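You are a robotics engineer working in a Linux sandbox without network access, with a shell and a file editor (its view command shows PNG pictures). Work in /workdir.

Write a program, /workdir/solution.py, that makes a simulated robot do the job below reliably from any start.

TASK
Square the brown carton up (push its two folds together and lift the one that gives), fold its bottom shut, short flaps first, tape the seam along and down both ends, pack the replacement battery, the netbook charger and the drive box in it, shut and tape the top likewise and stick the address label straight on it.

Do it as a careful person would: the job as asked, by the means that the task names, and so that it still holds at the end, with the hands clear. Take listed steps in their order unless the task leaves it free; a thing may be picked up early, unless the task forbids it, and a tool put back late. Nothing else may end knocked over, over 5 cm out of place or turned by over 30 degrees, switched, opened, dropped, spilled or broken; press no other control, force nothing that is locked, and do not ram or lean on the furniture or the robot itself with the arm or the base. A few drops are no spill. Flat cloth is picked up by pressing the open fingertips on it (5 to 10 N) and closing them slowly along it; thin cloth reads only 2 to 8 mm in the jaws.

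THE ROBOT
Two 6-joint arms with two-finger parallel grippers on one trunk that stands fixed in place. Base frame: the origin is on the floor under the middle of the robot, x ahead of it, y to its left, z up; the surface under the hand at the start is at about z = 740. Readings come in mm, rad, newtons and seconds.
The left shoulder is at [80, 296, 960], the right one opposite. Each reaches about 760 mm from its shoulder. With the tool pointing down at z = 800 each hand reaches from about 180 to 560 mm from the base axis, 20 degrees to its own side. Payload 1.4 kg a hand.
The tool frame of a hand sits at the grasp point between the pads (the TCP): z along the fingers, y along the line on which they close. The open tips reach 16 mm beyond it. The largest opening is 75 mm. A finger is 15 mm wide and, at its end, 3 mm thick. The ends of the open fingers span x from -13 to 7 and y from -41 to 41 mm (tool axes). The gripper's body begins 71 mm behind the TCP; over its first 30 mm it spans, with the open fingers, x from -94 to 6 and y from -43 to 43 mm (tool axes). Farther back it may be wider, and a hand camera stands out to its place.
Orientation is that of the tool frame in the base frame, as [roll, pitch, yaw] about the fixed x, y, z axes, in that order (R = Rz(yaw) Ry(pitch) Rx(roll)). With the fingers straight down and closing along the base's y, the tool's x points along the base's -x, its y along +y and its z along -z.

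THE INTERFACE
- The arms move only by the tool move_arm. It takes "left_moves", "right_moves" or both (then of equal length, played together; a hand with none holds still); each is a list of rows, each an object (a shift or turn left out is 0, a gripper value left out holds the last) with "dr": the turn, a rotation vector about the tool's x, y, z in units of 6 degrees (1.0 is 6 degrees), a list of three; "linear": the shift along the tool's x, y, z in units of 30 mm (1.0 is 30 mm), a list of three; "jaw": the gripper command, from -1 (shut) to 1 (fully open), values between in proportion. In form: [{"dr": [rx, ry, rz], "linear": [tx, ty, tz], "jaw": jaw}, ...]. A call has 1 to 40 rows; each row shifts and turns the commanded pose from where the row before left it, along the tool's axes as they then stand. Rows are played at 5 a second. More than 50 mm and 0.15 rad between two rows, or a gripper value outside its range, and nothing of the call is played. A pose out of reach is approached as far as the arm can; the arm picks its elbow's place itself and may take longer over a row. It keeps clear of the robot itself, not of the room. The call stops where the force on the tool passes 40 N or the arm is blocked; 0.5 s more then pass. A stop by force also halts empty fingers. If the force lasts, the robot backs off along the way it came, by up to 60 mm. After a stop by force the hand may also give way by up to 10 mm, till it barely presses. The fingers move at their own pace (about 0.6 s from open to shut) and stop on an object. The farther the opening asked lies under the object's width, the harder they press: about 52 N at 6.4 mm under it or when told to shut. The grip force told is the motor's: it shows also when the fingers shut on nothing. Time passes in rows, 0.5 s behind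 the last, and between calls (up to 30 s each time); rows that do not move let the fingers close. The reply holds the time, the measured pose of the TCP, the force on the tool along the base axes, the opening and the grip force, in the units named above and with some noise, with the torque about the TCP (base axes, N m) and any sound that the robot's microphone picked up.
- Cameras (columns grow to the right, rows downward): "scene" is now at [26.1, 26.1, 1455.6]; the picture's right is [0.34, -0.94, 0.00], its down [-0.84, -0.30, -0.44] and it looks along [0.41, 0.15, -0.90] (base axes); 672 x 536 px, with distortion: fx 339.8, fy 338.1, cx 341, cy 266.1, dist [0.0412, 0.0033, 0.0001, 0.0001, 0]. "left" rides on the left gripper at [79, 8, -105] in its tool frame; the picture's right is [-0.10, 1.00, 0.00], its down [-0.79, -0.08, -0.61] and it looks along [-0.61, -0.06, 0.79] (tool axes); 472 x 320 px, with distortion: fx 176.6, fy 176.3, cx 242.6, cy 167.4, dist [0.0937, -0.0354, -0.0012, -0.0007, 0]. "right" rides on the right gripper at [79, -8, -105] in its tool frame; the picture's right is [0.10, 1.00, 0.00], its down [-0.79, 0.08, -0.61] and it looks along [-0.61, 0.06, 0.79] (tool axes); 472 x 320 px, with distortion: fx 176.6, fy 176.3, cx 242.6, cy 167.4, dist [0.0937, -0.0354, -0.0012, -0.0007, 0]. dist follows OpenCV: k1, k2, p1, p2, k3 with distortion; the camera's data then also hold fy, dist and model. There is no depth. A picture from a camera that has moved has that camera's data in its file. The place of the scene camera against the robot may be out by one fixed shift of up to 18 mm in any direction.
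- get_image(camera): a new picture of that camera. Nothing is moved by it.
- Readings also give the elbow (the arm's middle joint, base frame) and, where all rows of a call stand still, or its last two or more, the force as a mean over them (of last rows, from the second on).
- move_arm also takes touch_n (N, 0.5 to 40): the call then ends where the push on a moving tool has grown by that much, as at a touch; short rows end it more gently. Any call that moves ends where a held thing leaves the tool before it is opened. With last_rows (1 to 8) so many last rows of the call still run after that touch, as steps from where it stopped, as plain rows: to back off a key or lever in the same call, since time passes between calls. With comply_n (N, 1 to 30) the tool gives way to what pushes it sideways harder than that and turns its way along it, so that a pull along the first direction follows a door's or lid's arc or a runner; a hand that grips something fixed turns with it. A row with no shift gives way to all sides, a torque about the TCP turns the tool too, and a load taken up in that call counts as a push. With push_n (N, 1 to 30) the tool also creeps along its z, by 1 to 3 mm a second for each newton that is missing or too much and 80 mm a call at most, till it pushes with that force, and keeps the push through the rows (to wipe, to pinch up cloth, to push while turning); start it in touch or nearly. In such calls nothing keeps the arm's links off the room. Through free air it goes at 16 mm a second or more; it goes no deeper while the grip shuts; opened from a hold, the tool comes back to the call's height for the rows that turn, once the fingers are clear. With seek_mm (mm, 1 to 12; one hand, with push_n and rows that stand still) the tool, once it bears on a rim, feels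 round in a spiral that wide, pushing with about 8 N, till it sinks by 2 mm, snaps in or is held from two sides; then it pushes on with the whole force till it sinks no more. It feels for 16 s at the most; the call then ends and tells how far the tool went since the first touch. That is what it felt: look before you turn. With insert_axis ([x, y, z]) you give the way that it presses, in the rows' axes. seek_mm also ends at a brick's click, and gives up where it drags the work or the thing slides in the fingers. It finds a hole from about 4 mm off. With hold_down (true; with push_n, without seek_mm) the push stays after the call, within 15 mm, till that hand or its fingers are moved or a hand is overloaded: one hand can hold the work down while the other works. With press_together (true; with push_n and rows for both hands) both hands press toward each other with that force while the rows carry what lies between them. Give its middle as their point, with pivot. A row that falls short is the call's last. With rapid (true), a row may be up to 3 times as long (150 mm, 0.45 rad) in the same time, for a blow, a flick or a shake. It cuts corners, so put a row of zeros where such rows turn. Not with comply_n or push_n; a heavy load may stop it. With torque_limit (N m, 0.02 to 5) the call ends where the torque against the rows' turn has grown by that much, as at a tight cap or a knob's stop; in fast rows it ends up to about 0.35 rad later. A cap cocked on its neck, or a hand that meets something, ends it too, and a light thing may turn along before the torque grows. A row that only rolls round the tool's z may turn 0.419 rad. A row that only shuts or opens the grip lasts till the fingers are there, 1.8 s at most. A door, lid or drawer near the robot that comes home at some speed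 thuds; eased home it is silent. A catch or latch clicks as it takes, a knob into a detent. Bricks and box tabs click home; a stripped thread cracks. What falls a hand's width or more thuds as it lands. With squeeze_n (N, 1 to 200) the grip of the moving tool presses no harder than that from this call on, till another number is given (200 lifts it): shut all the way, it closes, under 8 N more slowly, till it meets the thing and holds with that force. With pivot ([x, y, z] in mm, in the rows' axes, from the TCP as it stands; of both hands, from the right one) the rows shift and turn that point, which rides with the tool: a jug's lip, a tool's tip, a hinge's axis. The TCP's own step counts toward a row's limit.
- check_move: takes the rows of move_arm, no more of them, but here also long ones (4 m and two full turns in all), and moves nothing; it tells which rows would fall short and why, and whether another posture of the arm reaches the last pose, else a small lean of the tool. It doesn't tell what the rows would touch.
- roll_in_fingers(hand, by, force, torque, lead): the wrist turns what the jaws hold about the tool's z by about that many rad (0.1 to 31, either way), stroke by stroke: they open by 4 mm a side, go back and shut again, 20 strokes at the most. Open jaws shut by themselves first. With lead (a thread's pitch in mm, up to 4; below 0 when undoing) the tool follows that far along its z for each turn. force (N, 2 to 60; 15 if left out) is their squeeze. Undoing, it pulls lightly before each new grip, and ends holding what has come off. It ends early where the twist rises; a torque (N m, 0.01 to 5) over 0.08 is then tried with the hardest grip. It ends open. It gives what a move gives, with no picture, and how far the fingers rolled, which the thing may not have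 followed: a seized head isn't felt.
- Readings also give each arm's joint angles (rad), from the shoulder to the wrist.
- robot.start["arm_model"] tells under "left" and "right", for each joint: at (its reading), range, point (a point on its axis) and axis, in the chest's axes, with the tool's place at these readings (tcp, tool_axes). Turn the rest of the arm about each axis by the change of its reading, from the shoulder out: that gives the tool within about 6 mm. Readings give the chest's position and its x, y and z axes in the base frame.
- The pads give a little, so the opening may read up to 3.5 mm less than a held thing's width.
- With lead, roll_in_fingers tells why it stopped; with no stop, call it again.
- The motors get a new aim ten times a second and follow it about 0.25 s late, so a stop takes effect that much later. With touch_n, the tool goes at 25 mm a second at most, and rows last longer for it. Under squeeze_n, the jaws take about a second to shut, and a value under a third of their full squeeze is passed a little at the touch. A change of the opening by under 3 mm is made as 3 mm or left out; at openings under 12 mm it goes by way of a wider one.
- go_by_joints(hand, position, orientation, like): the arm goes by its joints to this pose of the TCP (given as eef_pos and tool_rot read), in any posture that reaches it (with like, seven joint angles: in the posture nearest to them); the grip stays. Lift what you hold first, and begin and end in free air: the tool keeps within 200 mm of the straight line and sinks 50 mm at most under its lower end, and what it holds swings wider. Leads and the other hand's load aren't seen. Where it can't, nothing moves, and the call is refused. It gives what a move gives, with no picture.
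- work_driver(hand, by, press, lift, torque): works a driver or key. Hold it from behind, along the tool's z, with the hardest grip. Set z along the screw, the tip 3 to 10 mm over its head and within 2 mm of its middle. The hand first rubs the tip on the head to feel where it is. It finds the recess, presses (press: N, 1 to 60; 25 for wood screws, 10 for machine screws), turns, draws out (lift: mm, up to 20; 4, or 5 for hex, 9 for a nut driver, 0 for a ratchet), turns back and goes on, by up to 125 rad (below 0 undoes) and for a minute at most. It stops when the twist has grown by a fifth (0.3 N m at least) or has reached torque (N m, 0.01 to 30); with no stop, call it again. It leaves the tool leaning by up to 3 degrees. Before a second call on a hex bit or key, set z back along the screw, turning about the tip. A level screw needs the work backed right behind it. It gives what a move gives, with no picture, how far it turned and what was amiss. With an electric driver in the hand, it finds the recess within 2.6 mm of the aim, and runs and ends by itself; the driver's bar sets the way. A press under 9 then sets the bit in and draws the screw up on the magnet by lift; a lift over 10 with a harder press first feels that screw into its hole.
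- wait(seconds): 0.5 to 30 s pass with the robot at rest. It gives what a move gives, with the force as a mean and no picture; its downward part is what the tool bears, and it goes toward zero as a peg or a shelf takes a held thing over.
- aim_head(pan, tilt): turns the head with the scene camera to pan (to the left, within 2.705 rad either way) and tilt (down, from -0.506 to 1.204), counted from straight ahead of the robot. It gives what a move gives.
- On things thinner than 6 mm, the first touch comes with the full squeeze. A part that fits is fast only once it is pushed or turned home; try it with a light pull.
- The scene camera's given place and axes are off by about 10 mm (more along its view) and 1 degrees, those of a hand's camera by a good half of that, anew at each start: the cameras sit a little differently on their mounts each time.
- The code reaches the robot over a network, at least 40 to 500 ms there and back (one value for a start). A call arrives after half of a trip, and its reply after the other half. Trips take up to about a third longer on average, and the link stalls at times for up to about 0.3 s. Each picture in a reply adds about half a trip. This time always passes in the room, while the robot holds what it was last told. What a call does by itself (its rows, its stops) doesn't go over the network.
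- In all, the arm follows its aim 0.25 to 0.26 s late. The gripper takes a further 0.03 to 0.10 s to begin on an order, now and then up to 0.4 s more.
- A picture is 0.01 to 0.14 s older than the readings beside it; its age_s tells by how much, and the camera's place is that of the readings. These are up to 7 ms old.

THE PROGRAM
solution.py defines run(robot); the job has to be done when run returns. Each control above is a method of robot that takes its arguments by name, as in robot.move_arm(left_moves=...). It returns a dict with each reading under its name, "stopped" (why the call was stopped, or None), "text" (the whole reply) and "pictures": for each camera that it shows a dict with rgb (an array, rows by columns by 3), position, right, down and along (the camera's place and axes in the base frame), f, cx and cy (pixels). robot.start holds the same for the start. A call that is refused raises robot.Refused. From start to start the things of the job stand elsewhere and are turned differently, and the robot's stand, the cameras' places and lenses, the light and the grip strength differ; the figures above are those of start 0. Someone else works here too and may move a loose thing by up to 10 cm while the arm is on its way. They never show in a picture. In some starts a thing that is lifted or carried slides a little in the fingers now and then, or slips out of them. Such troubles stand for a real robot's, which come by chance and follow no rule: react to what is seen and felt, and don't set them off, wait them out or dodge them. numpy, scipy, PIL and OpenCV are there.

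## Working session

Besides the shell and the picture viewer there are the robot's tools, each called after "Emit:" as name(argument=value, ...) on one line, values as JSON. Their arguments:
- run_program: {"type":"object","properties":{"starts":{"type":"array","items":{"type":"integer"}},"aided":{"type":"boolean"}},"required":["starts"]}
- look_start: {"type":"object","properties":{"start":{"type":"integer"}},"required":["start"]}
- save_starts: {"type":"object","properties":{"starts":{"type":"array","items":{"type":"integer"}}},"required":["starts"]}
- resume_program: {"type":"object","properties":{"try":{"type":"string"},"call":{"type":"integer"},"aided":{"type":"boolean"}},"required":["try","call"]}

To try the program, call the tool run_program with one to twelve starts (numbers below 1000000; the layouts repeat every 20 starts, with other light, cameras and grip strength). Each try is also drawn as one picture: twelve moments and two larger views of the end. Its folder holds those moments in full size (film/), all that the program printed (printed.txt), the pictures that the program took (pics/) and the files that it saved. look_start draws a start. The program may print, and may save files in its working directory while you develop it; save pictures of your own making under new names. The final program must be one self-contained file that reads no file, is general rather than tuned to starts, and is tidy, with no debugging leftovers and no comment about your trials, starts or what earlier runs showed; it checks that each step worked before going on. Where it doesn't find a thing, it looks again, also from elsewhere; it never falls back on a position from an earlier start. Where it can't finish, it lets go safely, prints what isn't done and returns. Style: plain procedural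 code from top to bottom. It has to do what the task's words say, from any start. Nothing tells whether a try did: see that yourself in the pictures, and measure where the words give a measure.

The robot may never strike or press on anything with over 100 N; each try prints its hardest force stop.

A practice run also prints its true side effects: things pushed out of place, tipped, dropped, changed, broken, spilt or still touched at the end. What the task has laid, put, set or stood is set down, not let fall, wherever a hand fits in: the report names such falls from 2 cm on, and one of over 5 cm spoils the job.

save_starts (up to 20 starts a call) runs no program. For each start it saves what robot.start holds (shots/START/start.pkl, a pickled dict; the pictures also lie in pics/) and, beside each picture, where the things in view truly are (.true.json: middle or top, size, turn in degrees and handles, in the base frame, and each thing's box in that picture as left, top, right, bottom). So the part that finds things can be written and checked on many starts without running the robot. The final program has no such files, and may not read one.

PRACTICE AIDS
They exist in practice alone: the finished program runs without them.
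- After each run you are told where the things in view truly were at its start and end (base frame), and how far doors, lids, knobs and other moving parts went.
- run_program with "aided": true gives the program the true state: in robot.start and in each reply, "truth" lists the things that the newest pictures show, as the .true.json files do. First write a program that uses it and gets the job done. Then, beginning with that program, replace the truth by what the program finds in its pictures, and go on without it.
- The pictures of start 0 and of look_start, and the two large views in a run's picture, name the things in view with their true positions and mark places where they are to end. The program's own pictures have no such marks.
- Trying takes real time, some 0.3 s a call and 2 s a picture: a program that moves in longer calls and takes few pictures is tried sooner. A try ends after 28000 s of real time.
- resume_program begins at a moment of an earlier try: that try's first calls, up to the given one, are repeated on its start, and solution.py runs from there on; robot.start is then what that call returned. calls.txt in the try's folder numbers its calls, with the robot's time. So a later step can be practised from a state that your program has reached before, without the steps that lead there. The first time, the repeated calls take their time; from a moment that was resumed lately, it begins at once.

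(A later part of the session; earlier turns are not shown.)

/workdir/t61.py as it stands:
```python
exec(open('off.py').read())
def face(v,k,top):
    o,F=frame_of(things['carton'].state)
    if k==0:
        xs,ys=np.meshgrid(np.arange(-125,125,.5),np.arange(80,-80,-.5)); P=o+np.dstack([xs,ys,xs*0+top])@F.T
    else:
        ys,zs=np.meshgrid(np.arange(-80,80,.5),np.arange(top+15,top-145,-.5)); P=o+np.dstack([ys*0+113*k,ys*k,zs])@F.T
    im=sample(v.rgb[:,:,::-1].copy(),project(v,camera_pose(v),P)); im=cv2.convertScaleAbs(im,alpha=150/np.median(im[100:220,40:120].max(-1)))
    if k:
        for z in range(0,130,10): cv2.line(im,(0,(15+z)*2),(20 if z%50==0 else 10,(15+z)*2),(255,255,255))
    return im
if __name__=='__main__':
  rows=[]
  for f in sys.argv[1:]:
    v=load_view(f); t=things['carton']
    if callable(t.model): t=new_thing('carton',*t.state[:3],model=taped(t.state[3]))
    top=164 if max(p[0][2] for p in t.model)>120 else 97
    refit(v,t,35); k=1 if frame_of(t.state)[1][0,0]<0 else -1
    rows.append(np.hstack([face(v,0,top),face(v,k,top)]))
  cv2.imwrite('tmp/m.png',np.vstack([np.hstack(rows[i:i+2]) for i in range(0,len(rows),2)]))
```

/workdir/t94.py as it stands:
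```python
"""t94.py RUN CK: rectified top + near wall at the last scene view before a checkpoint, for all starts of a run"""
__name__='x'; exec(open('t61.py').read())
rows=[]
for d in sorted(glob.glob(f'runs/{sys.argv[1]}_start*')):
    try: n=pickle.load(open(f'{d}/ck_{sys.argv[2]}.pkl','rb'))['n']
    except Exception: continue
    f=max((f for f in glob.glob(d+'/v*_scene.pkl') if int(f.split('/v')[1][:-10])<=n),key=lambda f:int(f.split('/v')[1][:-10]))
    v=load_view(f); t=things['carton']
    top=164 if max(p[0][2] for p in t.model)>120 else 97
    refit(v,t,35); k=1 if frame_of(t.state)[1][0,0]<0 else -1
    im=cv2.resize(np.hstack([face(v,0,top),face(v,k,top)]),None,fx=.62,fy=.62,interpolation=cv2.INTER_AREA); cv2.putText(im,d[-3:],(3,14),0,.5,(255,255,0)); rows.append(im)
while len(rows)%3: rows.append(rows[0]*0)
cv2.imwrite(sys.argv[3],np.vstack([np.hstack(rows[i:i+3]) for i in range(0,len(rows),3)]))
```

Emit:
run_program(starts=[180,181,182,183,184,185,186,187,188,189,191,192])

```text
start 180: the program ran to its end; ended at 2207 s after 1031 calls; force stops 0; side effects: none; picture: runs/108_start180/film.png
truly, at the start (base frame, mm): brown carton middle [264.0, 34.0, 742.0], turned -82.0 degrees; replacement battery middle [210.0, 329.0, 749.0], turned 90.0 degrees; brown carton inside top [225.0, 28.0, 813.0], turned -82.0 degrees; netbook charger middle [510.0, 138.0, 754.0], turned -58.0 degrees; drive box middle [352.0, 397.0, 751.0], turned 164.0 degrees; address label middle [607.0, -85.0, 815.0], turned -101.0 degrees; brown carton back wall middle [284.0, -105.0, 751.0], turned to 178.0 degrees (shut 90.0, open 0.0); brown carton back bottom flap middle [203.0, -116.0, 751.0], turned to 0.0 degrees (shut 90.0, open 0.0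); brown carton back top flap middle [364.0, -93.0, 751.0], turned to 0.0 degrees (shut 90.0, open 0.0); brown carton left wall middle [259.0, 74.0, 748.0], turned to 2.0 degrees (shut 90.0, open 0.0); brown carton front bottom flap middle [184.0, 22.0, 742.0], turned to 0.0 degrees (shut 90.0, open 0.0); brown carton front top flap middle [345.0, 45.0, 742.0], turned to 0.0 degrees (shut 90.0, open 0.0); brown carton left bottom flap middle [182.0, 63.0, 748.0], turned to 0.0 degrees (shut 90.0, open 0.0); brown carton left top flap middle [335.0, 84.0, 748.0], turned to 0.0 degrees (shut 90.0, open 0.0); red tape gun middle [401.0, -272.0, 769.0], turned 11.0 degrees; label feeder middle [633.0, -90.0, 777.0], turned -101.0 degrees
truly, at the end (base frame, mm): address label middle [422.0, 64.0, 835.0], turned -104.0 degrees; folded blue t-shirt middle [313.0, -630.0, 771.0], turned -89.0 degrees; folded grey t-shirt middle [305.0, -638.0, 750.0], turned -91.0 degrees
truly, parts that move: brown carton back wall turns from 90 (shut) to 0 (open) degrees: 178 at the start, 45 to 178 on the way, 91.9 at the end; brown carton back bottom flap turns from 90 (shut) to 0 (open) degrees: 0 at the start, -14.3 to 90.3 on the way, 90 at the end; brown carton back top flap turns from 90 (shut) to 0 (open) degrees: 0 at the start, -1.2 to 90.4 on the way, 90.3 at the end; brown carton left wall turns from 90 (shut) to 0 (open) degrees: 2 at the start, 2 to 135 on the way, 88.1 at the end; brown carton front bottom flap turns from 90 (shut) to 0 (open) degrees: 0 at the start, -1.9 to 90.4 on the way, 89.9 at the end; brown carton front top flap turns from 90 (shut) to 0 (open) degrees: 0 at the start, -7.8 to 90.3 on the way, 90.2 at the end; brown carton left bottom flap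 turns from 90 (shut) to 0 (open) degrees: 0 at the start, -3.1 to 149.9 on the way, 89.7 at the end; brown carton left top flap turns from 90 (shut) to 0 (open) degrees: 0 at the start, 0 to 138.4 on the way, 90 at the end
795 Trouble: a long flap did not go down
1031 The carton is done

start 181: the program ran to its end; ended at 2009 s after 919 calls; force stops 0; side effects: none; picture: runs/108_start181/film.png
truly, at the start (base frame, mm): brown carton middle [499.0, 41.0, 742.0], turned -82.0 degrees; replacement battery middle [592.0, 375.0, 749.0], turned 123.0 degrees; brown carton inside top [459.0, 36.0, 813.0], turned -82.0 degrees; netbook charger middle [398.0, 332.0, 754.0], turned -49.0 degrees; drive box middle [472.0, 218.0, 751.0], turned -6.0 degrees; address label middle [715.0, -131.0, 815.0], turned -69.0 degrees; brown carton left bottom flap middle [417.0, 71.0, 748.0], turned to 0.0 degrees (shut 90.0, open 0.0); brown carton left wall middle [493.0, 81.0, 748.0], turned to 2.0 degrees (shut 90.0, open 0.0); brown carton front bottom flap middle [418.0, 31.0, 742.0], turned to 0.0 degrees (shut 90.0, open 0.0); brown carton left top flap middle [570.0, 91.0, 748.0], turned to 0.0 degrees (shut 90.0, open 0.0); brown carton back bottom flap middle [437.0, -108.0, 751.0], turned to 0.0 degrees (shut 90.0, open 0.0); brown carton front top flap middle [579.0, 52.0, 742.0], turned to 0.0 degrees (shut 90.0, open 0.0); brown carton back wall middle [517.0, -97.0, 751.0], turned to 178.0 degrees (shut 90.0, open 0.0); carton leaflet middle [791.0, 201.0, 873.0], turned -86.0 degrees; brown carton back top flap middle [598.0, -87.0, 751.0], turned to 0.0 degrees (shut 90.0, open 0.0)
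truly, at the end (base frame, mm): brown carton middle [413.0, 48.0, 787.0], turned 169.0 degrees; address label middle [424.0, 106.0, 835.0], turned -100.0 degrees; folded blue t-shirt middle [463.0, -630.0, 771.0], turned -89.0 degrees
truly, parts that move: brown carton left bottom flap turns from 90 (shut) to 0 (open) degrees: 0 at the start, -1.1 to 148.9 on the way, 89.7 at the end; brown carton left wall turns from 90 (shut) to 0 (open) degrees: 2 at the start, 2 to 135 on the way, 88.1 at the end; brown carton front bottom flap turns from 90 (shut) to 0 (open) degrees: 0 at the start, -1.5 to 90.4 on the way, 90 at the end; brown carton left top flap turns from 90 (shut) to 0 (open) degrees: 0 at the start, 0 to 146.7 on the way, 90 at the end; brown carton back bottom flap turns from 90 (shut) to 0 (open) degrees: 0 at the start, -11.1 to 90.3 on the way, 90 at the end; brown carton front top flap turns from 90 (shut) to 0 (open) degrees: 0 at the start, -1.1 to 90.3 on the way, 90.3 at the end; brown carton back wall turns from 90 (shut) to 0 (open) degrees: 178 at the start, 45 to 178 on the way, 91.9 at the end; brown carton back top flap turns from 90 (shut) to 0 (open) degrees: 0 at the start, -1.5 to 90.3 on the way, 90.3 at the end
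919 The carton is done

start 182: the program ran to its end; ended at 2339 s after 1012 calls; force stops 0; side effects: none; picture: runs/108_start182/film.png
truly, at the start (base frame, mm): brown carton middle [312.0, -74.0, 742.0], turned -90.0 degrees; replacement battery middle [327.0, 268.0, 749.0], turned -34.0 degrees; brown carton inside top [272.0, -74.0, 813.0], turned -90.0 degrees; netbook charger middle [259.0, 147.0, 754.0], turned 160.0 degrees; drive box middle [487.0, 159.0, 751.0], turned 113.0 degrees; address label middle [514.0, -215.0, 815.0], turned -71.0 degrees; brown carton back wall middle [313.0, -213.0, 751.0], turned to 178.0 degrees (shut 90.0, open 0.0); brown carton left wall middle [311.0, -33.0, 748.0], turned to 2.0 degrees (shut 90.0, open 0.0); brown carton front bottom flap middle [230.0, -74.0, 742.0], turned to 0.0 degrees (shut 90.0, open 0.0); brown carton front top flap middle [393.0, -73.0, 742.0], turned to 0.0 degrees (shut 90.0, open 0.0); brown carton back bottom flap middle [231.0, -214.0, 751.0], turned to 0.0 degrees (shut 90.0, open 0.0); brown carton back top flap middle [394.0, -213.0, 751.0], turned to 0.0 degrees (shut 90.0, open 0.0); brown carton left bottom flap middle [234.0, -34.0, 748.0], turned to 0.0 degrees (shut 90.0, open 0.0); brown carton left top flap middle [389.0, -33.0, 748.0], turned to 0.0 degrees (shut 90.0, open 0.0); label feeder middle [539.0, -207.0, 777.0], turned -71.0 degrees; carton leaflet middle [708.0, 96.0, 873.0], turned -90.0 degrees
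truly, at the end (base frame, mm): brown carton middle [435.0, 56.0, 787.0], turned -22.0 degrees; address label middle [406.0, -27.0, 835.0], turned -112.0 degrees; folded blue t-shirt middle [313.0, -730.0, 771.0], turned -89.0 degrees; folded grey t-shirt middle [305.0, -738.0, 750.0], turned -91.0 degrees; red tape gun middle [430.0, -443.0, 769.0], turned -7.0 degrees
truly, parts that move: brown carton back wall turns from 90 (shut) to 0 (open) degrees: 178 at the start, 45 to 178 on the way, 92 at the end; brown carton left wall turns from 90 (shut) to 0 (open) degrees: 2 at the start, 2 to 135 on the way, 88 at the end; brown carton front bottom flap turns from 90 (shut) to 0 (open) degrees: 0 at the start, -1.4 to 90.4 on the way, 90 at the end; brown carton front top flap turns from 90 (shut) to 0 (open) degrees: 0 at the start, -8.5 to 90.4 on the way, 90.2 at the end; brown carton back bottom flap turns from 90 (shut) to 0 (open) degrees: 0 at the start, -4.2 to 90.4 on the way, 90 at the end; brown carton back top flap turns from 90 (shut) to 0 (open) degrees: 0 at the start, -1 to 90.3 on the way, 90.3 at the end; brown carton left bottom flap turns from 90 (shut) to 0 (open) degrees: 0 at the start, 0 to 149.3 on the way, 89.7 at the end; brown carton left top flap turns from 90 (shut) to 0 (open) degrees: 0 at the start, -1.5 to 138.3 on the way, 90 at the end
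1012 The carton is done

start 183: the program ran to its end; ended at 2374 s after 993 calls; force stops 0; side effects: none; picture: runs/108_start183/film.png
truly, at the start (base frame, mm): brown carton middle [420.0, -30.0, 742.0], turned -90.0 degrees; replacement battery middle [490.0, 289.0, 749.0], turned -27.0 degrees; brown carton inside top [380.0, -30.0, 813.0], turned -90.0 degrees; netbook charger middle [488.0, 151.0, 754.0], turned -9.0 degrees; drive box middle [614.0, 28.0, 751.0], turned 123.0 degrees; address label middle [650.0, -190.0, 815.0], turned -90.0 degrees; brown carton back bottom flap middle [339.0, -170.0, 751.0], turned to 0.0 degrees (shut 90.0, open 0.0); brown carton front bottom flap middle [339.0, -30.0, 742.0], turned to 0.0 degrees (shut 90.0, open 0.0); brown carton left bottom flap middle [343.0, 10.0, 748.0], turned to 0.0 degrees (shut 90.0, open 0.0); brown carton back wall middle [420.0, -170.0, 751.0], turned to 178.0 degrees (shut 90.0, open 0.0); brown carton left wall middle [420.0, 10.0, 748.0], turned to 2.0 degrees (shut 90.0, open 0.0); brown carton back top flap middle [501.0, -170.0, 751.0], turned to 0.0 degrees (shut 90.0, open 0.0); brown carton front top flap middle [501.0, -30.0, 742.0], turned to 0.0 degrees (shut 90.0, open 0.0); brown carton left top flap middle [497.0, 10.0, 748.0], turned to 0.0 degrees (shut 90.0, open 0.0); red tape gun middle [464.0, -406.0, 769.0], turned 10.0 degrees; label feeder middle [676.0, -190.0, 777.0], turned -90.0 degrees
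truly, at the end (base frame, mm): brown carton middle [418.0, 116.0, 787.0], turned -10.0 degrees; address label middle [415.0, 67.0, 835.0], turned -99.0 degrees; folded blue t-shirt middle [413.0, -730.0, 771.0], turned -89.0 degrees; folded grey t-shirt middle [405.0, -738.0, 750.0], turned -91.0 degrees
truly, parts that move: brown carton back bottom flap turns from 90 (shut) to 0 (open) degrees: 0 at the start, -9 to 90.4 on the way, 90 at the end; brown carton front bottom flap turns from 90 (shut) to 0 (open) degrees: 0 at the start, -2.2 to 90.4 on the way, 90 at the end; brown carton left bottom flap turns from 90 (shut) to 0 (open) degrees: 0 at the start, 0 to 149.9 on the way, 89.7 at the end; brown carton back wall turns from 90 (shut) to 0 (open) degrees: 178 at the start, 45 to 178 on the way, 89.9 at the end; brown carton left wall turns from 90 (shut) to 0 (open) degrees: 2 at the start, 2 to 135 on the way, 90.1 at the end; brown carton back top flap turns from 90 (shut) to 0 (open) degrees: 0 at the start, -7.7 to 90.4 on the way, 90.2 at the end; brown carton front top flap turns from 90 (shut) to 0 (open) degrees: 0 at the start, -1.4 to 90.4 on the way, 90.3 at the end; brown carton left top flap turns from 90 (shut) to 0 (open) degrees: 0 at the start, -1.5 to 146.8 on the way, 90 at the end
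801 Trouble: the tape did not stick all the way
993 The carton is done

start 184: the program ran to its end; ended at 2180 s after 959 calls; force stops 0; side effects: none; picture: runs/108_start184/film.png
truly, at the start (base frame, mm): brown carton middle [258.0, -77.0, 742.0], turned -65.0 degrees; replacement battery middle [287.0, 257.0, 749.0], turned -142.0 degrees; brown carton inside top [222.0, -94.0, 813.0], turned -65.0 degrees; netbook charger middle [301.0, 116.0, 754.0], turned -121.0 degrees; drive box middle [479.0, 121.0, 751.0], turned -20.0 degrees; address label middle [578.0, -246.0, 815.0], turned -94.0 degrees; brown carton left top flap middle [311.0, -7.0, 748.0], turned to 0.0 degrees (shut 90.0, open 0.0); brown carton front top flap middle [331.0, -42.0, 742.0], turned to 0.0 degrees (shut 90.0, open 0.0); brown carton left wall middle [241.0, -40.0, 748.0], turned to 2.0 degrees (shut 90.0, open 0.0); brown carton back wall middle [318.0, -203.0, 751.0], turned to 178.0 degrees (shut 90.0, open 0.0); brown carton back top flap middle [391.0, -168.0, 751.0], turned to 0.0 degrees (shut 90.0, open 0.0); brown carton back bottom flap middle [244.0, -238.0, 751.0], turned to 0.0 degrees (shut 90.0, open 0.0); brown carton front bottom flap middle [184.0, -111.0, 742.0], turned to 0.0 degrees (shut 90.0, open 0.0); brown carton left bottom flap middle [171.0, -74.0, 748.0], turned to 0.0 degrees (shut 90.0, open 0.0); label feeder middle [604.0, -248.0, 777.0], turned -94.0 degrees; carton leaflet middle [709.0, 70.0, 873.0], turned -90.0 degrees
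truly, at the end (base frame, mm): brown carton middle [409.0, -10.0, 787.0], turned 160.0 degrees; address label middle [424.0, 39.0, 835.0], turned -110.0 degrees; folded blue t-shirt middle [313.0, -780.0, 771.0], turned -89.0 degrees; red tape gun middle [434.0, -471.0, 769.0], turned -2.0 degrees; folded grey t-shirt middle [305.0, -788.0, 750.0], turned -91.0 degrees
truly, parts that move: brown carton left top flap turns from 90 (shut) to 0 (open) degrees: 0 at the start, -4.9 to 146.8 on the way, 90 at the end; brown carton front top flap turns from 90 (shut) to 0 (open) degrees: 0 at the start, -1.6 to 90.4 on the way, 90.3 at the end; brown carton left wall turns from 90 (shut) to 0 (open) degrees: 2 at the start, 2 to 135 on the way, 88.1 at the end; brown carton back wall turns from 90 (shut) to 0 (open) degrees: 178 at the start, 45 to 178 on the way, 91.9 at the end; brown carton back top flap turns from 90 (shut) to 0 (open) degrees: 0 at the start, -11.6 to 90.3 on the way, 90.2 at the end; brown carton back bottom flap turns from 90 (shut) to 0 (open) degrees: 0 at the start, -7.6 to 90.3 on the way, 90 at the end; brown carton front bottom flap turns from 90 (shut) to 0 (open) degrees: 0 at the start, -1.3 to 90.4 on the way, 90 at the end; brown carton left bottom flap turns from 90 (shut) to 0 (open) degrees: 0 at the start, 0 to 149.6 on the way, 89.7 at the end
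122 Trouble: the drive box slipped out of the hand
959 The carton is done

start 185: the program ran to its end; ended at 2050 s after 907 calls; force stops 0; side effects: none; picture: runs/108_start185/film.png
truly, at the start (base frame, mm): replacement battery middle [387.0, 358.0, 749.0], turned 150.0 degrees; brown carton inside top [351.0, 4.0, 813.0], turned -105.0 degrees; netbook charger middle [255.0, 175.0, 754.0], turned 107.0 degrees; drive box middle [561.0, 193.0, 751.0], turned 71.0 degrees; address label middle [544.0, -154.0, 815.0], turned -105.0 degrees; brown carton back wall middle [353.0, -141.0, 751.0], turned to 178.0 degrees (shut 90.0, open 0.0); brown carton back bottom flap middle [274.0, -120.0, 751.0], turned to 0.0 degrees (shut 90.0, open 0.0); brown carton front bottom flap middle [311.0, 15.0, 742.0], turned to 0.0 degrees (shut 90.0, open 0.0); brown carton back top flap middle [431.0, -163.0, 751.0], turned to 0.0 degrees (shut 90.0, open 0.0); brown carton left bottom flap middle [325.0, 53.0, 748.0], turned to 0.0 degrees (shut 90.0, open 0.0); brown carton left wall middle [400.0, 32.0, 748.0], turned to 2.0 degrees (shut 90.0, open 0.0); brown carton front top flap middle [468.0, -28.0, 742.0], turned to 0.0 degrees (shut 90.0, open 0.0); brown carton left top flap middle [475.0, 12.0, 748.0], turned to 0.0 degrees (shut 90.0, open 0.0); label feeder middle [569.0, -160.0, 777.0], turned -105.0 degrees; red tape gun middle [468.0, -430.0, 769.0], turned -4.0 degrees
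truly, at the end (base frame, mm): brown carton middle [402.0, -25.0, 787.0], turned 155.0 degrees; address label middle [436.0, 67.0, 835.0], turned -117.0 degrees; folded blue t-shirt middle [363.0, -730.0, 771.0], turned -89.0 degrees; folded grey t-shirt middle [355.0, -738.0, 750.0], turned -91.0 degrees
truly, parts that move: brown carton back wall turns from 90 (shut) to 0 (open) degrees: 178 at the start, 45 to 178 on the way, 92 at the end; brown carton back bottom flap turns from 90 (shut) to 0 (open) degrees: 0 at the start, -12 to 90.4 on the way, 90 at the end; brown carton front bottom flap turns from 90 (shut) to 0 (open) degrees: 0 at the start, -2.2 to 90.3 on the way, 90 at the end; brown carton back top flap turns from 90 (shut) to 0 (open) degrees: 0 at the start, -10.6 to 90.3 on the way, 90.3 at the end; brown carton left bottom flap turns from 90 (shut) to 0 (open) degrees: 0 at the start, -0.2 to 149.9 on the way, 89.7 at the end; brown carton left wall turns from 90 (shut) to 0 (open) degrees: 2 at the start, 2 to 135 on the way, 88 at the end; brown carton front top flap turns from 90 (shut) to 0 (open) degrees: 0 at the start, -0.1 to 90.4 on the way, 90.2 at the end; brown carton left top flap turns from 90 (shut) to 0 (open) degrees: 0 at the start, -1.5 to 146.7 on the way, 90 at the end
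907 The carton is done

start 186: the program ran to its end; ended at 2400 s after 1109 calls; force stops 1, the hardest at 40 N; side effects: none; picture: runs/108_start186/film.png
truly, at the start (base frame, mm): brown carton middle [403.0, -139.0, 742.0], turned -86.0 degrees; replacement battery middle [514.0, 214.0, 749.0], turned -147.0 degrees; brown carton inside top [364.0, -142.0, 813.0], turned -86.0 degrees; netbook charger middle [635.0, -60.0, 754.0], turned -18.0 degrees; drive box middle [589.0, 70.0, 751.0], turned 74.0 degrees; address label middle [612.0, -298.0, 815.0], turned -111.0 degrees; brown carton back bottom flap middle [333.0, -285.0, 751.0], turned to 0.0 degrees (shut 90.0, open 0.0); brown carton front bottom flap middle [322.0, -146.0, 742.0], turned to 0.0 degrees (shut 90.0, open 0.0); brown carton back wall middle [414.0, -279.0, 751.0], turned to 178.0 degrees (shut 90.0, open 0.0); brown carton left bottom flap middle [323.0, -105.0, 748.0], turned to 0.0 degrees (shut 90.0, open 0.0); brown carton left wall middle [400.0, -99.0, 748.0], turned to 2.0 degrees (shut 90.0, open 0.0); brown carton back top flap middle [495.0, -272.0, 751.0], turned to 0.0 degrees (shut 90.0, open 0.0); brown carton front top flap middle [484.0, -133.0, 742.0], turned to 0.0 degrees (shut 90.0, open 0.0); brown carton left top flap middle [477.0, -93.0, 748.0], turned to 0.0 degrees (shut 90.0, open 0.0); label feeder middle [636.0, -308.0, 777.0], turned -111.0 degrees; red tape gun middle [488.0, -522.0, 769.0], turned 16.0 degrees
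truly, at the end (base frame, mm): brown carton middle [445.0, 210.0, 787.0], turned -3.0 degrees; address label middle [441.0, 111.0, 835.0], turned -94.0 degrees
truly, parts that move: brown carton back bottom flap turns from 90 (shut) to 0 (open) degrees: 0 at the start, -9.4 to 90.4 on the way, 90 at the end; brown carton front bottom flap turns from 90 (shut) to 0 (open) degrees: 0 at the start, -1.2 to 90.4 on the way, 90 at the end; brown carton back wall turns from 90 (shut) to 0 (open) degrees: 178 at the start, 45 to 178 on the way, 91.9 at the end; brown carton left bottom flap turns from 90 (shut) to 0 (open) degrees: 0 at the start, 0 to 149.7 on the way, 89.7 at the end; brown carton left wall turns from 90 (shut) to 0 (open) degrees: 2 at the start, 2 to 135 on the way, 88.1 at the end; brown carton back top flap turns from 90 (shut) to 0 (open) degrees: 0 at the start, -9.9 to 90.4 on the way, 90.3 at the end; brown carton front top flap turns from 90 (shut) to 0 (open) degrees: 0 at the start, -0.6 to 90.3 on the way, 90.2 at the end; brown carton left top flap turns from 90 (shut) to 0 (open) degrees: 0 at the start, -1.5 to 146.7 on the way, 90 at the end
1109 The carton is done

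start 187: the program ran to its end; ended at 2557 s after 1100 calls; force stops 0; side effects: none; picture: runs/108_start187/film.png
truly, at the start (base frame, mm): brown carton middle [362.0, -119.0, 742.0], turned -90.0 degrees; replacement battery middle [343.0, 239.0, 749.0], turned -1.0 degrees; brown carton inside top [323.0, -119.0, 813.0], turned -90.0 degrees; netbook charger middle [376.0, 96.0, 754.0], turned -121.0 degrees; drive box middle [497.0, 57.0, 751.0], turned 52.0 degrees; address label middle [672.0, -232.0, 815.0], turned -109.0 degrees; brown carton front bottom flap middle [281.0, -119.0, 742.0], turned to 0.0 degrees (shut 90.0, open 0.0); brown carton left bottom flap middle [285.0, -79.0, 748.0], turned to 0.0 degrees (shut 90.0, open 0.0); brown carton left wall middle [363.0, -79.0, 748.0], turned to 2.0 degrees (shut 90.0, open 0.0); brown carton back bottom flap middle [280.0, -259.0, 751.0], turned to 0.0 degrees (shut 90.0, open 0.0); brown carton back wall middle [362.0, -259.0, 751.0], turned to 178.0 degrees (shut 90.0, open 0.0); brown carton left top flap middle [440.0, -80.0, 748.0], turned to 0.0 degrees (shut 90.0, open 0.0); brown carton front top flap middle [444.0, -120.0, 742.0], turned to 0.0 degrees (shut 90.0, open 0.0); brown carton back top flap middle [443.0, -260.0, 751.0], turned to 0.0 degrees (shut 90.0, open 0.0); carton leaflet middle [725.0, 79.0, 873.0], turned -91.0 degrees; red tape gun middle [493.0, -474.0, 769.0], turned 17.0 degrees
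truly, at the end (base frame, mm): brown carton middle [385.0, -89.0, 787.0], turned 158.0 degrees; address label middle [413.0, 3.0, 835.0], turned -112.0 degrees; folded blue t-shirt middle [363.0, -780.0, 771.0], turned -89.0 degrees; folded grey t-shirt middle [355.0, -788.0, 750.0], turned -91.0 degrees
truly, parts that move: brown carton front bottom flap turns from 90 (shut) to 0 (open) degrees: 0 at the start, -6.2 to 90.4 on the way, 90 at the end; brown carton left bottom flap turns from 90 (shut) to 0 (open) degrees: 0 at the start, 0 to 149.5 on the way, 89.7 at the end; brown carton left wall turns from 90 (shut) to 0 (open) degrees: 2 at the start, 2 to 135 on the way, 88 at the end; brown carton back bottom flap turns from 90 (shut) to 0 (open) degrees: 0 at the start, -10.5 to 90.3 on the way, 90 at the end; brown carton back wall turns from 90 (shut) to 0 (open) degrees: 178 at the start, 45 to 178 on the way, 92 at the end; brown carton left top flap turns from 90 (shut) to 0 (open) degrees: 0 at the start, -1.5 to 146.7 on the way, 90.1 at the end; brown carton front top flap turns from 90 (shut) to 0 (open) degrees: 0 at the start, -0.6 to 90.3 on the way, 90.2 at the end; brown carton back top flap turns from 90 (shut) to 0 (open) degrees: 0 at the start, -8.8 to 90.4 on the way, 90.3 at the end
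456 Trouble: the tape did not stick all the way
1012 Trouble: the right arm was stopped on its way: row 2 (row 2: the arm would meet the other arm; short by 10.0 mm and 0.052 rad)
1100 The carton is done

start 188: the program ran to its end; ended at 2049 s after 926 calls; force stops 0; side effects: none; picture: runs/108_start188/film.png
truly, at the start (base frame, mm): replacement battery middle [404.0, 261.0, 749.0], turned 4.0 degrees; brown carton inside top [277.0, -1.0, 813.0], turned -113.0 degrees; netbook charger middle [545.0, 171.0, 754.0], turned 39.0 degrees; drive box middle [316.0, 174.0, 751.0], turned -10.0 degrees; address label middle [574.0, -155.0, 815.0], turned -109.0 degrees; brown carton back wall middle [258.0, -145.0, 751.0], turned to 178.0 degrees (shut 90.0, open 0.0); brown carton front bottom flap middle [239.0, 15.0, 742.0], turned to 0.0 degrees (shut 90.0, open 0.0); brown carton back bottom flap middle [183.0, -113.0, 751.0], turned to 0.0 degrees (shut 90.0, open 0.0); brown carton left wall middle [329.0, 20.0, 748.0], turned to 2.0 degrees (shut 90.0, open 0.0); brown carton left bottom flap middle [258.0, 51.0, 748.0], turned to 0.0 degrees (shut 90.0, open 0.0); brown carton front top flap middle [388.0, -49.0, 742.0], turned to 0.0 degrees (shut 90.0, open 0.0); brown carton back top flap middle [332.0, -178.0, 751.0], turned to 0.0 degrees (shut 90.0, open 0.0); brown carton left top flap middle [400.0, -11.0, 748.0], turned to 0.0 degrees (shut 90.0, open 0.0); label feeder middle [599.0, -163.0, 777.0], turned -109.0 degrees; red tape gun middle [395.0, -389.0, 769.0], turned 19.0 degrees; carton leaflet middle [709.0, 170.0, 873.0], turned -90.0 degrees
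truly, at the end (base frame, mm): brown carton middle [403.0, 6.0, 787.0], turned 163.0 degrees; address label middle [415.0, 61.0, 835.0], turned -108.0 degrees; folded blue t-shirt middle [313.0, -680.0, 771.0], turned -89.0 degrees; folded grey t-shirt middle [305.0, -688.0, 750.0], turned -91.0 degrees
truly, parts that move: brown carton back wall turns from 90 (shut) to 0 (open) degrees: 178 at the start, 45 to 178 on the way, 92 at the end; brown carton front bottom flap turns from 90 (shut) to 0 (open) degrees: 0 at the start, -2.9 to 90.4 on the way, 90 at the end; brown carton back bottom flap turns from 90 (shut) to 0 (open) degrees: 0 at the start, -12.3 to 90.4 on the way, 90 at the end; brown carton left wall turns from 90 (shut) to 0 (open) degrees: 2 at the start, 2 to 135 on the way, 88 at the end; brown carton left bottom flap turns from 90 (shut) to 0 (open) degrees: 0 at the start, -0.3 to 148.9 on the way, 89.7 at the end; brown carton front top flap turns from 90 (shut) to 0 (open) degrees: 0 at the start, -1.4 to 90.4 on the way, 90.3 at the end; brown carton back top flap turns from 90 (shut) to 0 (open) degrees: 0 at the start, -5.5 to 90.3 on the way, 90.2 at the end; brown carton left top flap turns from 90 (shut) to 0 (open) degrees: 0 at the start, -0.2 to 146.7 on the way, 90 at the end
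926 The carton is done

start 189: the program ran to its end; ended at 2445 s after 1110 calls; force stops 0; side effects: none; picture: runs/108_start189/film.png
truly, at the start (base frame, mm): brown carton middle [289.0, -14.0, 742.0], turned -73.0 degrees; replacement battery middle [461.0, 287.0, 749.0], turned 60.0 degrees; brown carton inside top [251.0, -25.0, 813.0], turned -73.0 degrees; netbook charger middle [324.0, 166.0, 754.0], turned -153.0 degrees; drive box middle [512.0, -49.0, 751.0], turned 77.0 degrees; address label middle [616.0, -285.0, 815.0], turned -80.0 degrees; brown carton back wall middle [331.0, -147.0, 751.0], turned to 178.0 degrees (shut 90.0, open 0.0); brown carton back top flap middle [408.0, -123.0, 751.0], turned to 0.0 degrees (shut 90.0, open 0.0); brown carton back bottom flap middle [253.0, -171.0, 751.0], turned to 0.0 degrees (shut 90.0, open 0.0); brown carton left top flap middle [351.0, 48.0, 748.0], turned to 0.0 degrees (shut 90.0, open 0.0); brown carton front top flap middle [366.0, 11.0, 742.0], turned to 0.0 degrees (shut 90.0, open 0.0); brown carton left wall middle [277.0, 25.0, 748.0], turned to 2.0 degrees (shut 90.0, open 0.0); brown carton front bottom flap middle [211.0, -38.0, 742.0], turned to 0.0 degrees (shut 90.0, open 0.0); brown carton left bottom flap middle [203.0, 2.0, 748.0], turned to 0.0 degrees (shut 90.0, open 0.0); label feeder middle [641.0, -280.0, 777.0], turned -80.0 degrees; red tape gun middle [494.0, -459.0, 769.0], turned 4.0 degrees
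truly, at the end (base frame, mm): brown carton middle [441.0, 147.0, 787.0], turned -14.0 degrees; address label middle [416.0, 64.0, 835.0], turned -103.0 degrees; folded blue t-shirt middle [363.0, -780.0, 771.0], turned -89.0 degrees; folded grey t-shirt middle [355.0, -788.0, 750.0], turned -91.0 degrees
truly, parts that move: brown carton back wall turns from 90 (shut) to 0 (open) degrees: 178 at the start, 45 to 178 on the way, 91.9 at the end; brown carton back top flap turns from 90 (shut) to 0 (open) degrees: 0 at the start, -9.3 to 90.4 on the way, 90.3 at the end; brown carton back bottom flap turns from 90 (shut) to 0 (open) degrees: 0 at the start, -11.1 to 90.3 on the way, 90 at the end; brown carton left top flap turns from 90 (shut) to 0 (open) degrees: 0 at the start, -5.8 to 146.7 on the way, 90 at the end; brown carton front top flap turns from 90 (shut) to 0 (open) degrees: 0 at the start, -1.2 to 90.3 on the way, 90.3 at the end; brown carton left wall turns from 90 (shut) to 0 (open) degrees: 2 at the start, 2 to 135 on the way, 88.1 at the end; brown carton front bottom flap turns from 90 (shut) to 0 (open) degrees: 0 at the start, -0.6 to 90.4 on the way, 90 at the end; brown carton left bottom flap turns from 90 (shut) to 0 (open) degrees: 0 at the start, -0.7 to 149.7 on the way, 89.7 at the end
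1110 The carton is done

start 191: the program ran to its end; ended at 2563 s after 1023 calls; force stops 0; side effects: none; picture: runs/108_start191/film.png
truly, at the start (base frame, mm): replacement battery middle [404.0, 262.0, 749.0], turned -84.0 degrees; brown carton inside top [440.0, -153.0, 813.0], turned -94.0 degrees; netbook charger middle [456.0, 55.0, 754.0], turned -30.0 degrees; drive box middle [546.0, 187.0, 751.0], turned 164.0 degrees; address label middle [663.0, -297.0, 815.0], turned -96.0 degrees; brown carton back bottom flap middle [389.0, -290.0, 751.0], turned to 0.0 degrees (shut 90.0, open 0.0); brown carton front bottom flap middle [398.0, -150.0, 742.0], turned to 0.0 degrees (shut 90.0, open 0.0); brown carton left bottom flap middle [404.0, -111.0, 748.0], turned to 0.0 degrees (shut 90.0, open 0.0); brown carton back wall middle [470.0, -295.0, 751.0], turned to 178.0 degrees (shut 90.0, open 0.0); brown carton left wall middle [482.0, -116.0, 748.0], turned to 2.0 degrees (shut 90.0, open 0.0); brown carton back top flap middle [551.0, -300.0, 751.0], turned to 0.0 degrees (shut 90.0, open 0.0); brown carton front top flap middle [560.0, -161.0, 742.0], turned to 0.0 degrees (shut 90.0, open 0.0); brown carton left top flap middle [559.0, -120.0, 748.0], turned to 0.0 degrees (shut 90.0, open 0.0); red tape gun middle [517.0, -503.0, 769.0], turned 7.0 degrees; label feeder middle [689.0, -300.0, 777.0], turned -96.0 degrees
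truly, at the end (base frame, mm): brown carton middle [400.0, -86.0, 787.0], turned 162.0 degrees; address label middle [414.0, -38.0, 835.0], turned -109.0 degrees
truly, parts that move: brown carton back bottom flap turns from 90 (shut) to 0 (open) degrees: 0 at the start, -10.2 to 90.4 on the way, 90 at the end; brown carton front bottom flap turns from 90 (shut) to 0 (open) degrees: 0 at the start, -0.8 to 90.4 on the way, 90 at the end; brown carton left bottom flap turns from 90 (shut) to 0 (open) degrees: 0 at the start, 0 to 150.8 on the way, 89.7 at the end; brown carton back wall turns from 90 (shut) to 0 (open) degrees: 178 at the start, 45 to 178 on the way, 92.2 at the end; brown carton left wall turns from 90 (shut) to 0 (open) degrees: 2 at the start, 2 to 135 on the way, 87.3 at the end; brown carton back top flap turns from 90 (shut) to 0 (open) degrees: 0 at the start, -1.6 to 90.3 on the way, 90.2 at the end; brown carton front top flap turns from 90 (shut) to 0 (open) degrees: 0 at the start, -12.2 to 90.4 on the way, 90.3 at the end; brown carton left top flap turns from 90 (shut) to 0 (open) degrees: 0 at the start, -0.3 to 138.4 on the way, 90 at the end
1023 The carton is done

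start 192: the program ran to its end; ended at 2436 s after 997 calls; force stops 0; side effects: none; picture: runs/108_start192/film.png
truly, at the start (base frame, mm): brown carton middle [286.0, 37.0, 742.0], turned -103.0 degrees; replacement battery middle [292.0, 344.0, 749.0], turned 177.0 degrees; brown carton inside top [248.0, 46.0, 813.0], turned -103.0 degrees; netbook charger middle [341.0, 240.0, 754.0], turned -108.0 degrees; drive box middle [503.0, 83.0, 751.0], turned 93.0 degrees; address label middle [524.0, -120.0, 815.0], turned -107.0 degrees; brown carton back wall middle [256.0, -99.0, 751.0], turned to 178.0 degrees (shut 90.0, open 0.0); brown carton left wall middle [295.0, 77.0, 748.0], turned to 2.0 degrees (shut 90.0, open 0.0); brown carton back top flap middle [335.0, -117.0, 751.0], turned to 0.0 degrees (shut 90.0, open 0.0); brown carton back bottom flap middle [176.0, -81.0, 751.0], turned to 0.0 degrees (shut 90.0, open 0.0); brown carton left top flap middle [371.0, 60.0, 748.0], turned to 0.0 degrees (shut 90.0, open 0.0); brown carton left bottom flap middle [220.0, 94.0, 748.0], turned to 0.0 degrees (shut 90.0, open 0.0); brown carton front top flap middle [366.0, 20.0, 742.0], turned to 0.0 degrees (shut 90.0, open 0.0); brown carton front bottom flap middle [207.0, 55.0, 742.0], turned to 0.0 degrees (shut 90.0, open 0.0); label feeder middle [549.0, -128.0, 777.0], turned -107.0 degrees; red tape gun middle [363.0, -343.0, 769.0], turned -2.0 degrees
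truly, at the end (base frame, mm): brown carton middle [411.0, -15.0, 787.0], turned 173.0 degrees; address label middle [426.0, 85.0, 835.0], turned -94.0 degrees; folded blue t-shirt middle [313.0, -630.0, 771.0], turned -89.0 degrees; folded grey t-shirt middle [305.0, -638.0, 750.0], turned -91.0 degrees
truly, parts that move: brown carton back wall turns from 90 (shut) to 0 (open) degrees: 178 at the start, 45 to 178 on the way, 92.1 at the end; brown carton left wall turns from 90 (shut) to 0 (open) degrees: 2 at the start, 2 to 135 on the way, 87.9 at the end; brown carton back top flap turns from 90 (shut) to 0 (open) degrees: 0 at the start, -0.9 to 90.4 on the way, 90.3 at the end; brown carton back bottom flap turns from 90 (shut) to 0 (open) degrees: 0 at the start, -10.3 to 90.4 on the way, 90 at the end; brown carton left top flap turns from 90 (shut) to 0 (open) degrees: 0 at the start, -2.6 to 138.4 on the way, 90 at the end; brown carton left bottom flap turns from 90 (shut) to 0 (open) degrees: 0 at the start, -2.5 to 150 on the way, 89.7 at the end; brown carton front top flap turns from 90 (shut) to 0 (open) degrees: 0 at the start, -10.9 to 90.3 on the way, 90.2 at the end; brown carton front bottom flap turns from 90 (shut) to 0 (open) degrees: 0 at the start, -0.8 to 90.4 on the way, 90 at the end
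997 The carton is done
```

```bash
cd /workdir; ls; export OMP_NUM_THREADS=1 OPENBLAS_NUM_THREADS=1; python t94.py 108 8 tmp/m1.png; python t94.py 108 16 tmp/m2.png
```

```text
alldry.sh
biases.py
cal0.py
cal1.py
cal2.py
dev.py
dry.py
ed.py
exp
final.sh
fuzz.sh
fz
jumps.py
last.sh
lay.py
layouts.py
leads.txt
log.txt
mk.sh
montage.py
off.py
parts.txt
pics
rect.py
runs
scan1.py
scan10.py
scan11.py
scan2.py
scan3.py
scan4.py
scan5.py
scan6.py
scan7.py
scan8.py
scan9.py
shots
show.sh
solution.py
src
src_dbg
src_old
src_old2
src_old3
start0
t1.py
t10.py
t11.py
t12.py
t13.py
t14.py
t15.py
t16.py
t17.py
t18.py
t19.py
t2.py
t20.py
t21.py
t22.py
t23.py
t24.py
t25.py
t26.py
t27.py
t28.py
t29.py
t3.py
t4.py
t40.py
t41.py
t42.py
t43.py
t44.py
t45.py
t46.py
t47.py
t5.py
t50.py
t51.py
t52.py
t53.py
t6.py
t60.py
t61.py
t62.py
t7.py
t70.py
t71.py
t72.py
t73.py
t74.py
t75.py
t76.py
t77.py
t78.py
t79.py
t8.py
t80.py
t81.py
t82.py
t83.py
t84.py
t85.py
t86.py
t87.py
t88.py
t89.py
t9.py
t90.py
t91.py
t92.py
t93.py
t94.py
tmp
tr.py
vo.py
  [473] refit carton scene 0.56 [418.7  73.5 163.2]
  [509] refit carton scene 0.60 [402.4 -23.8 166.5]
  [439] refit carton scene 0.58 [431.5  27.  153.2]
  [533] refit carton scene 0.53 [437.7 143.3 177. ]
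  [564] refit carton scene 0.54 [413.2 -23.4 163. ]
  [477] refit carton scene 0.54 [416.5  81.2 163.5]
  [526] refit carton scene 0.58 [405.  -27.6 162.3]
  [471] refit carton scene 0.49 [406.8  55.9 174.4]
  [997] refit carton scene 0.48 [410.9  60.3 174.1]
```

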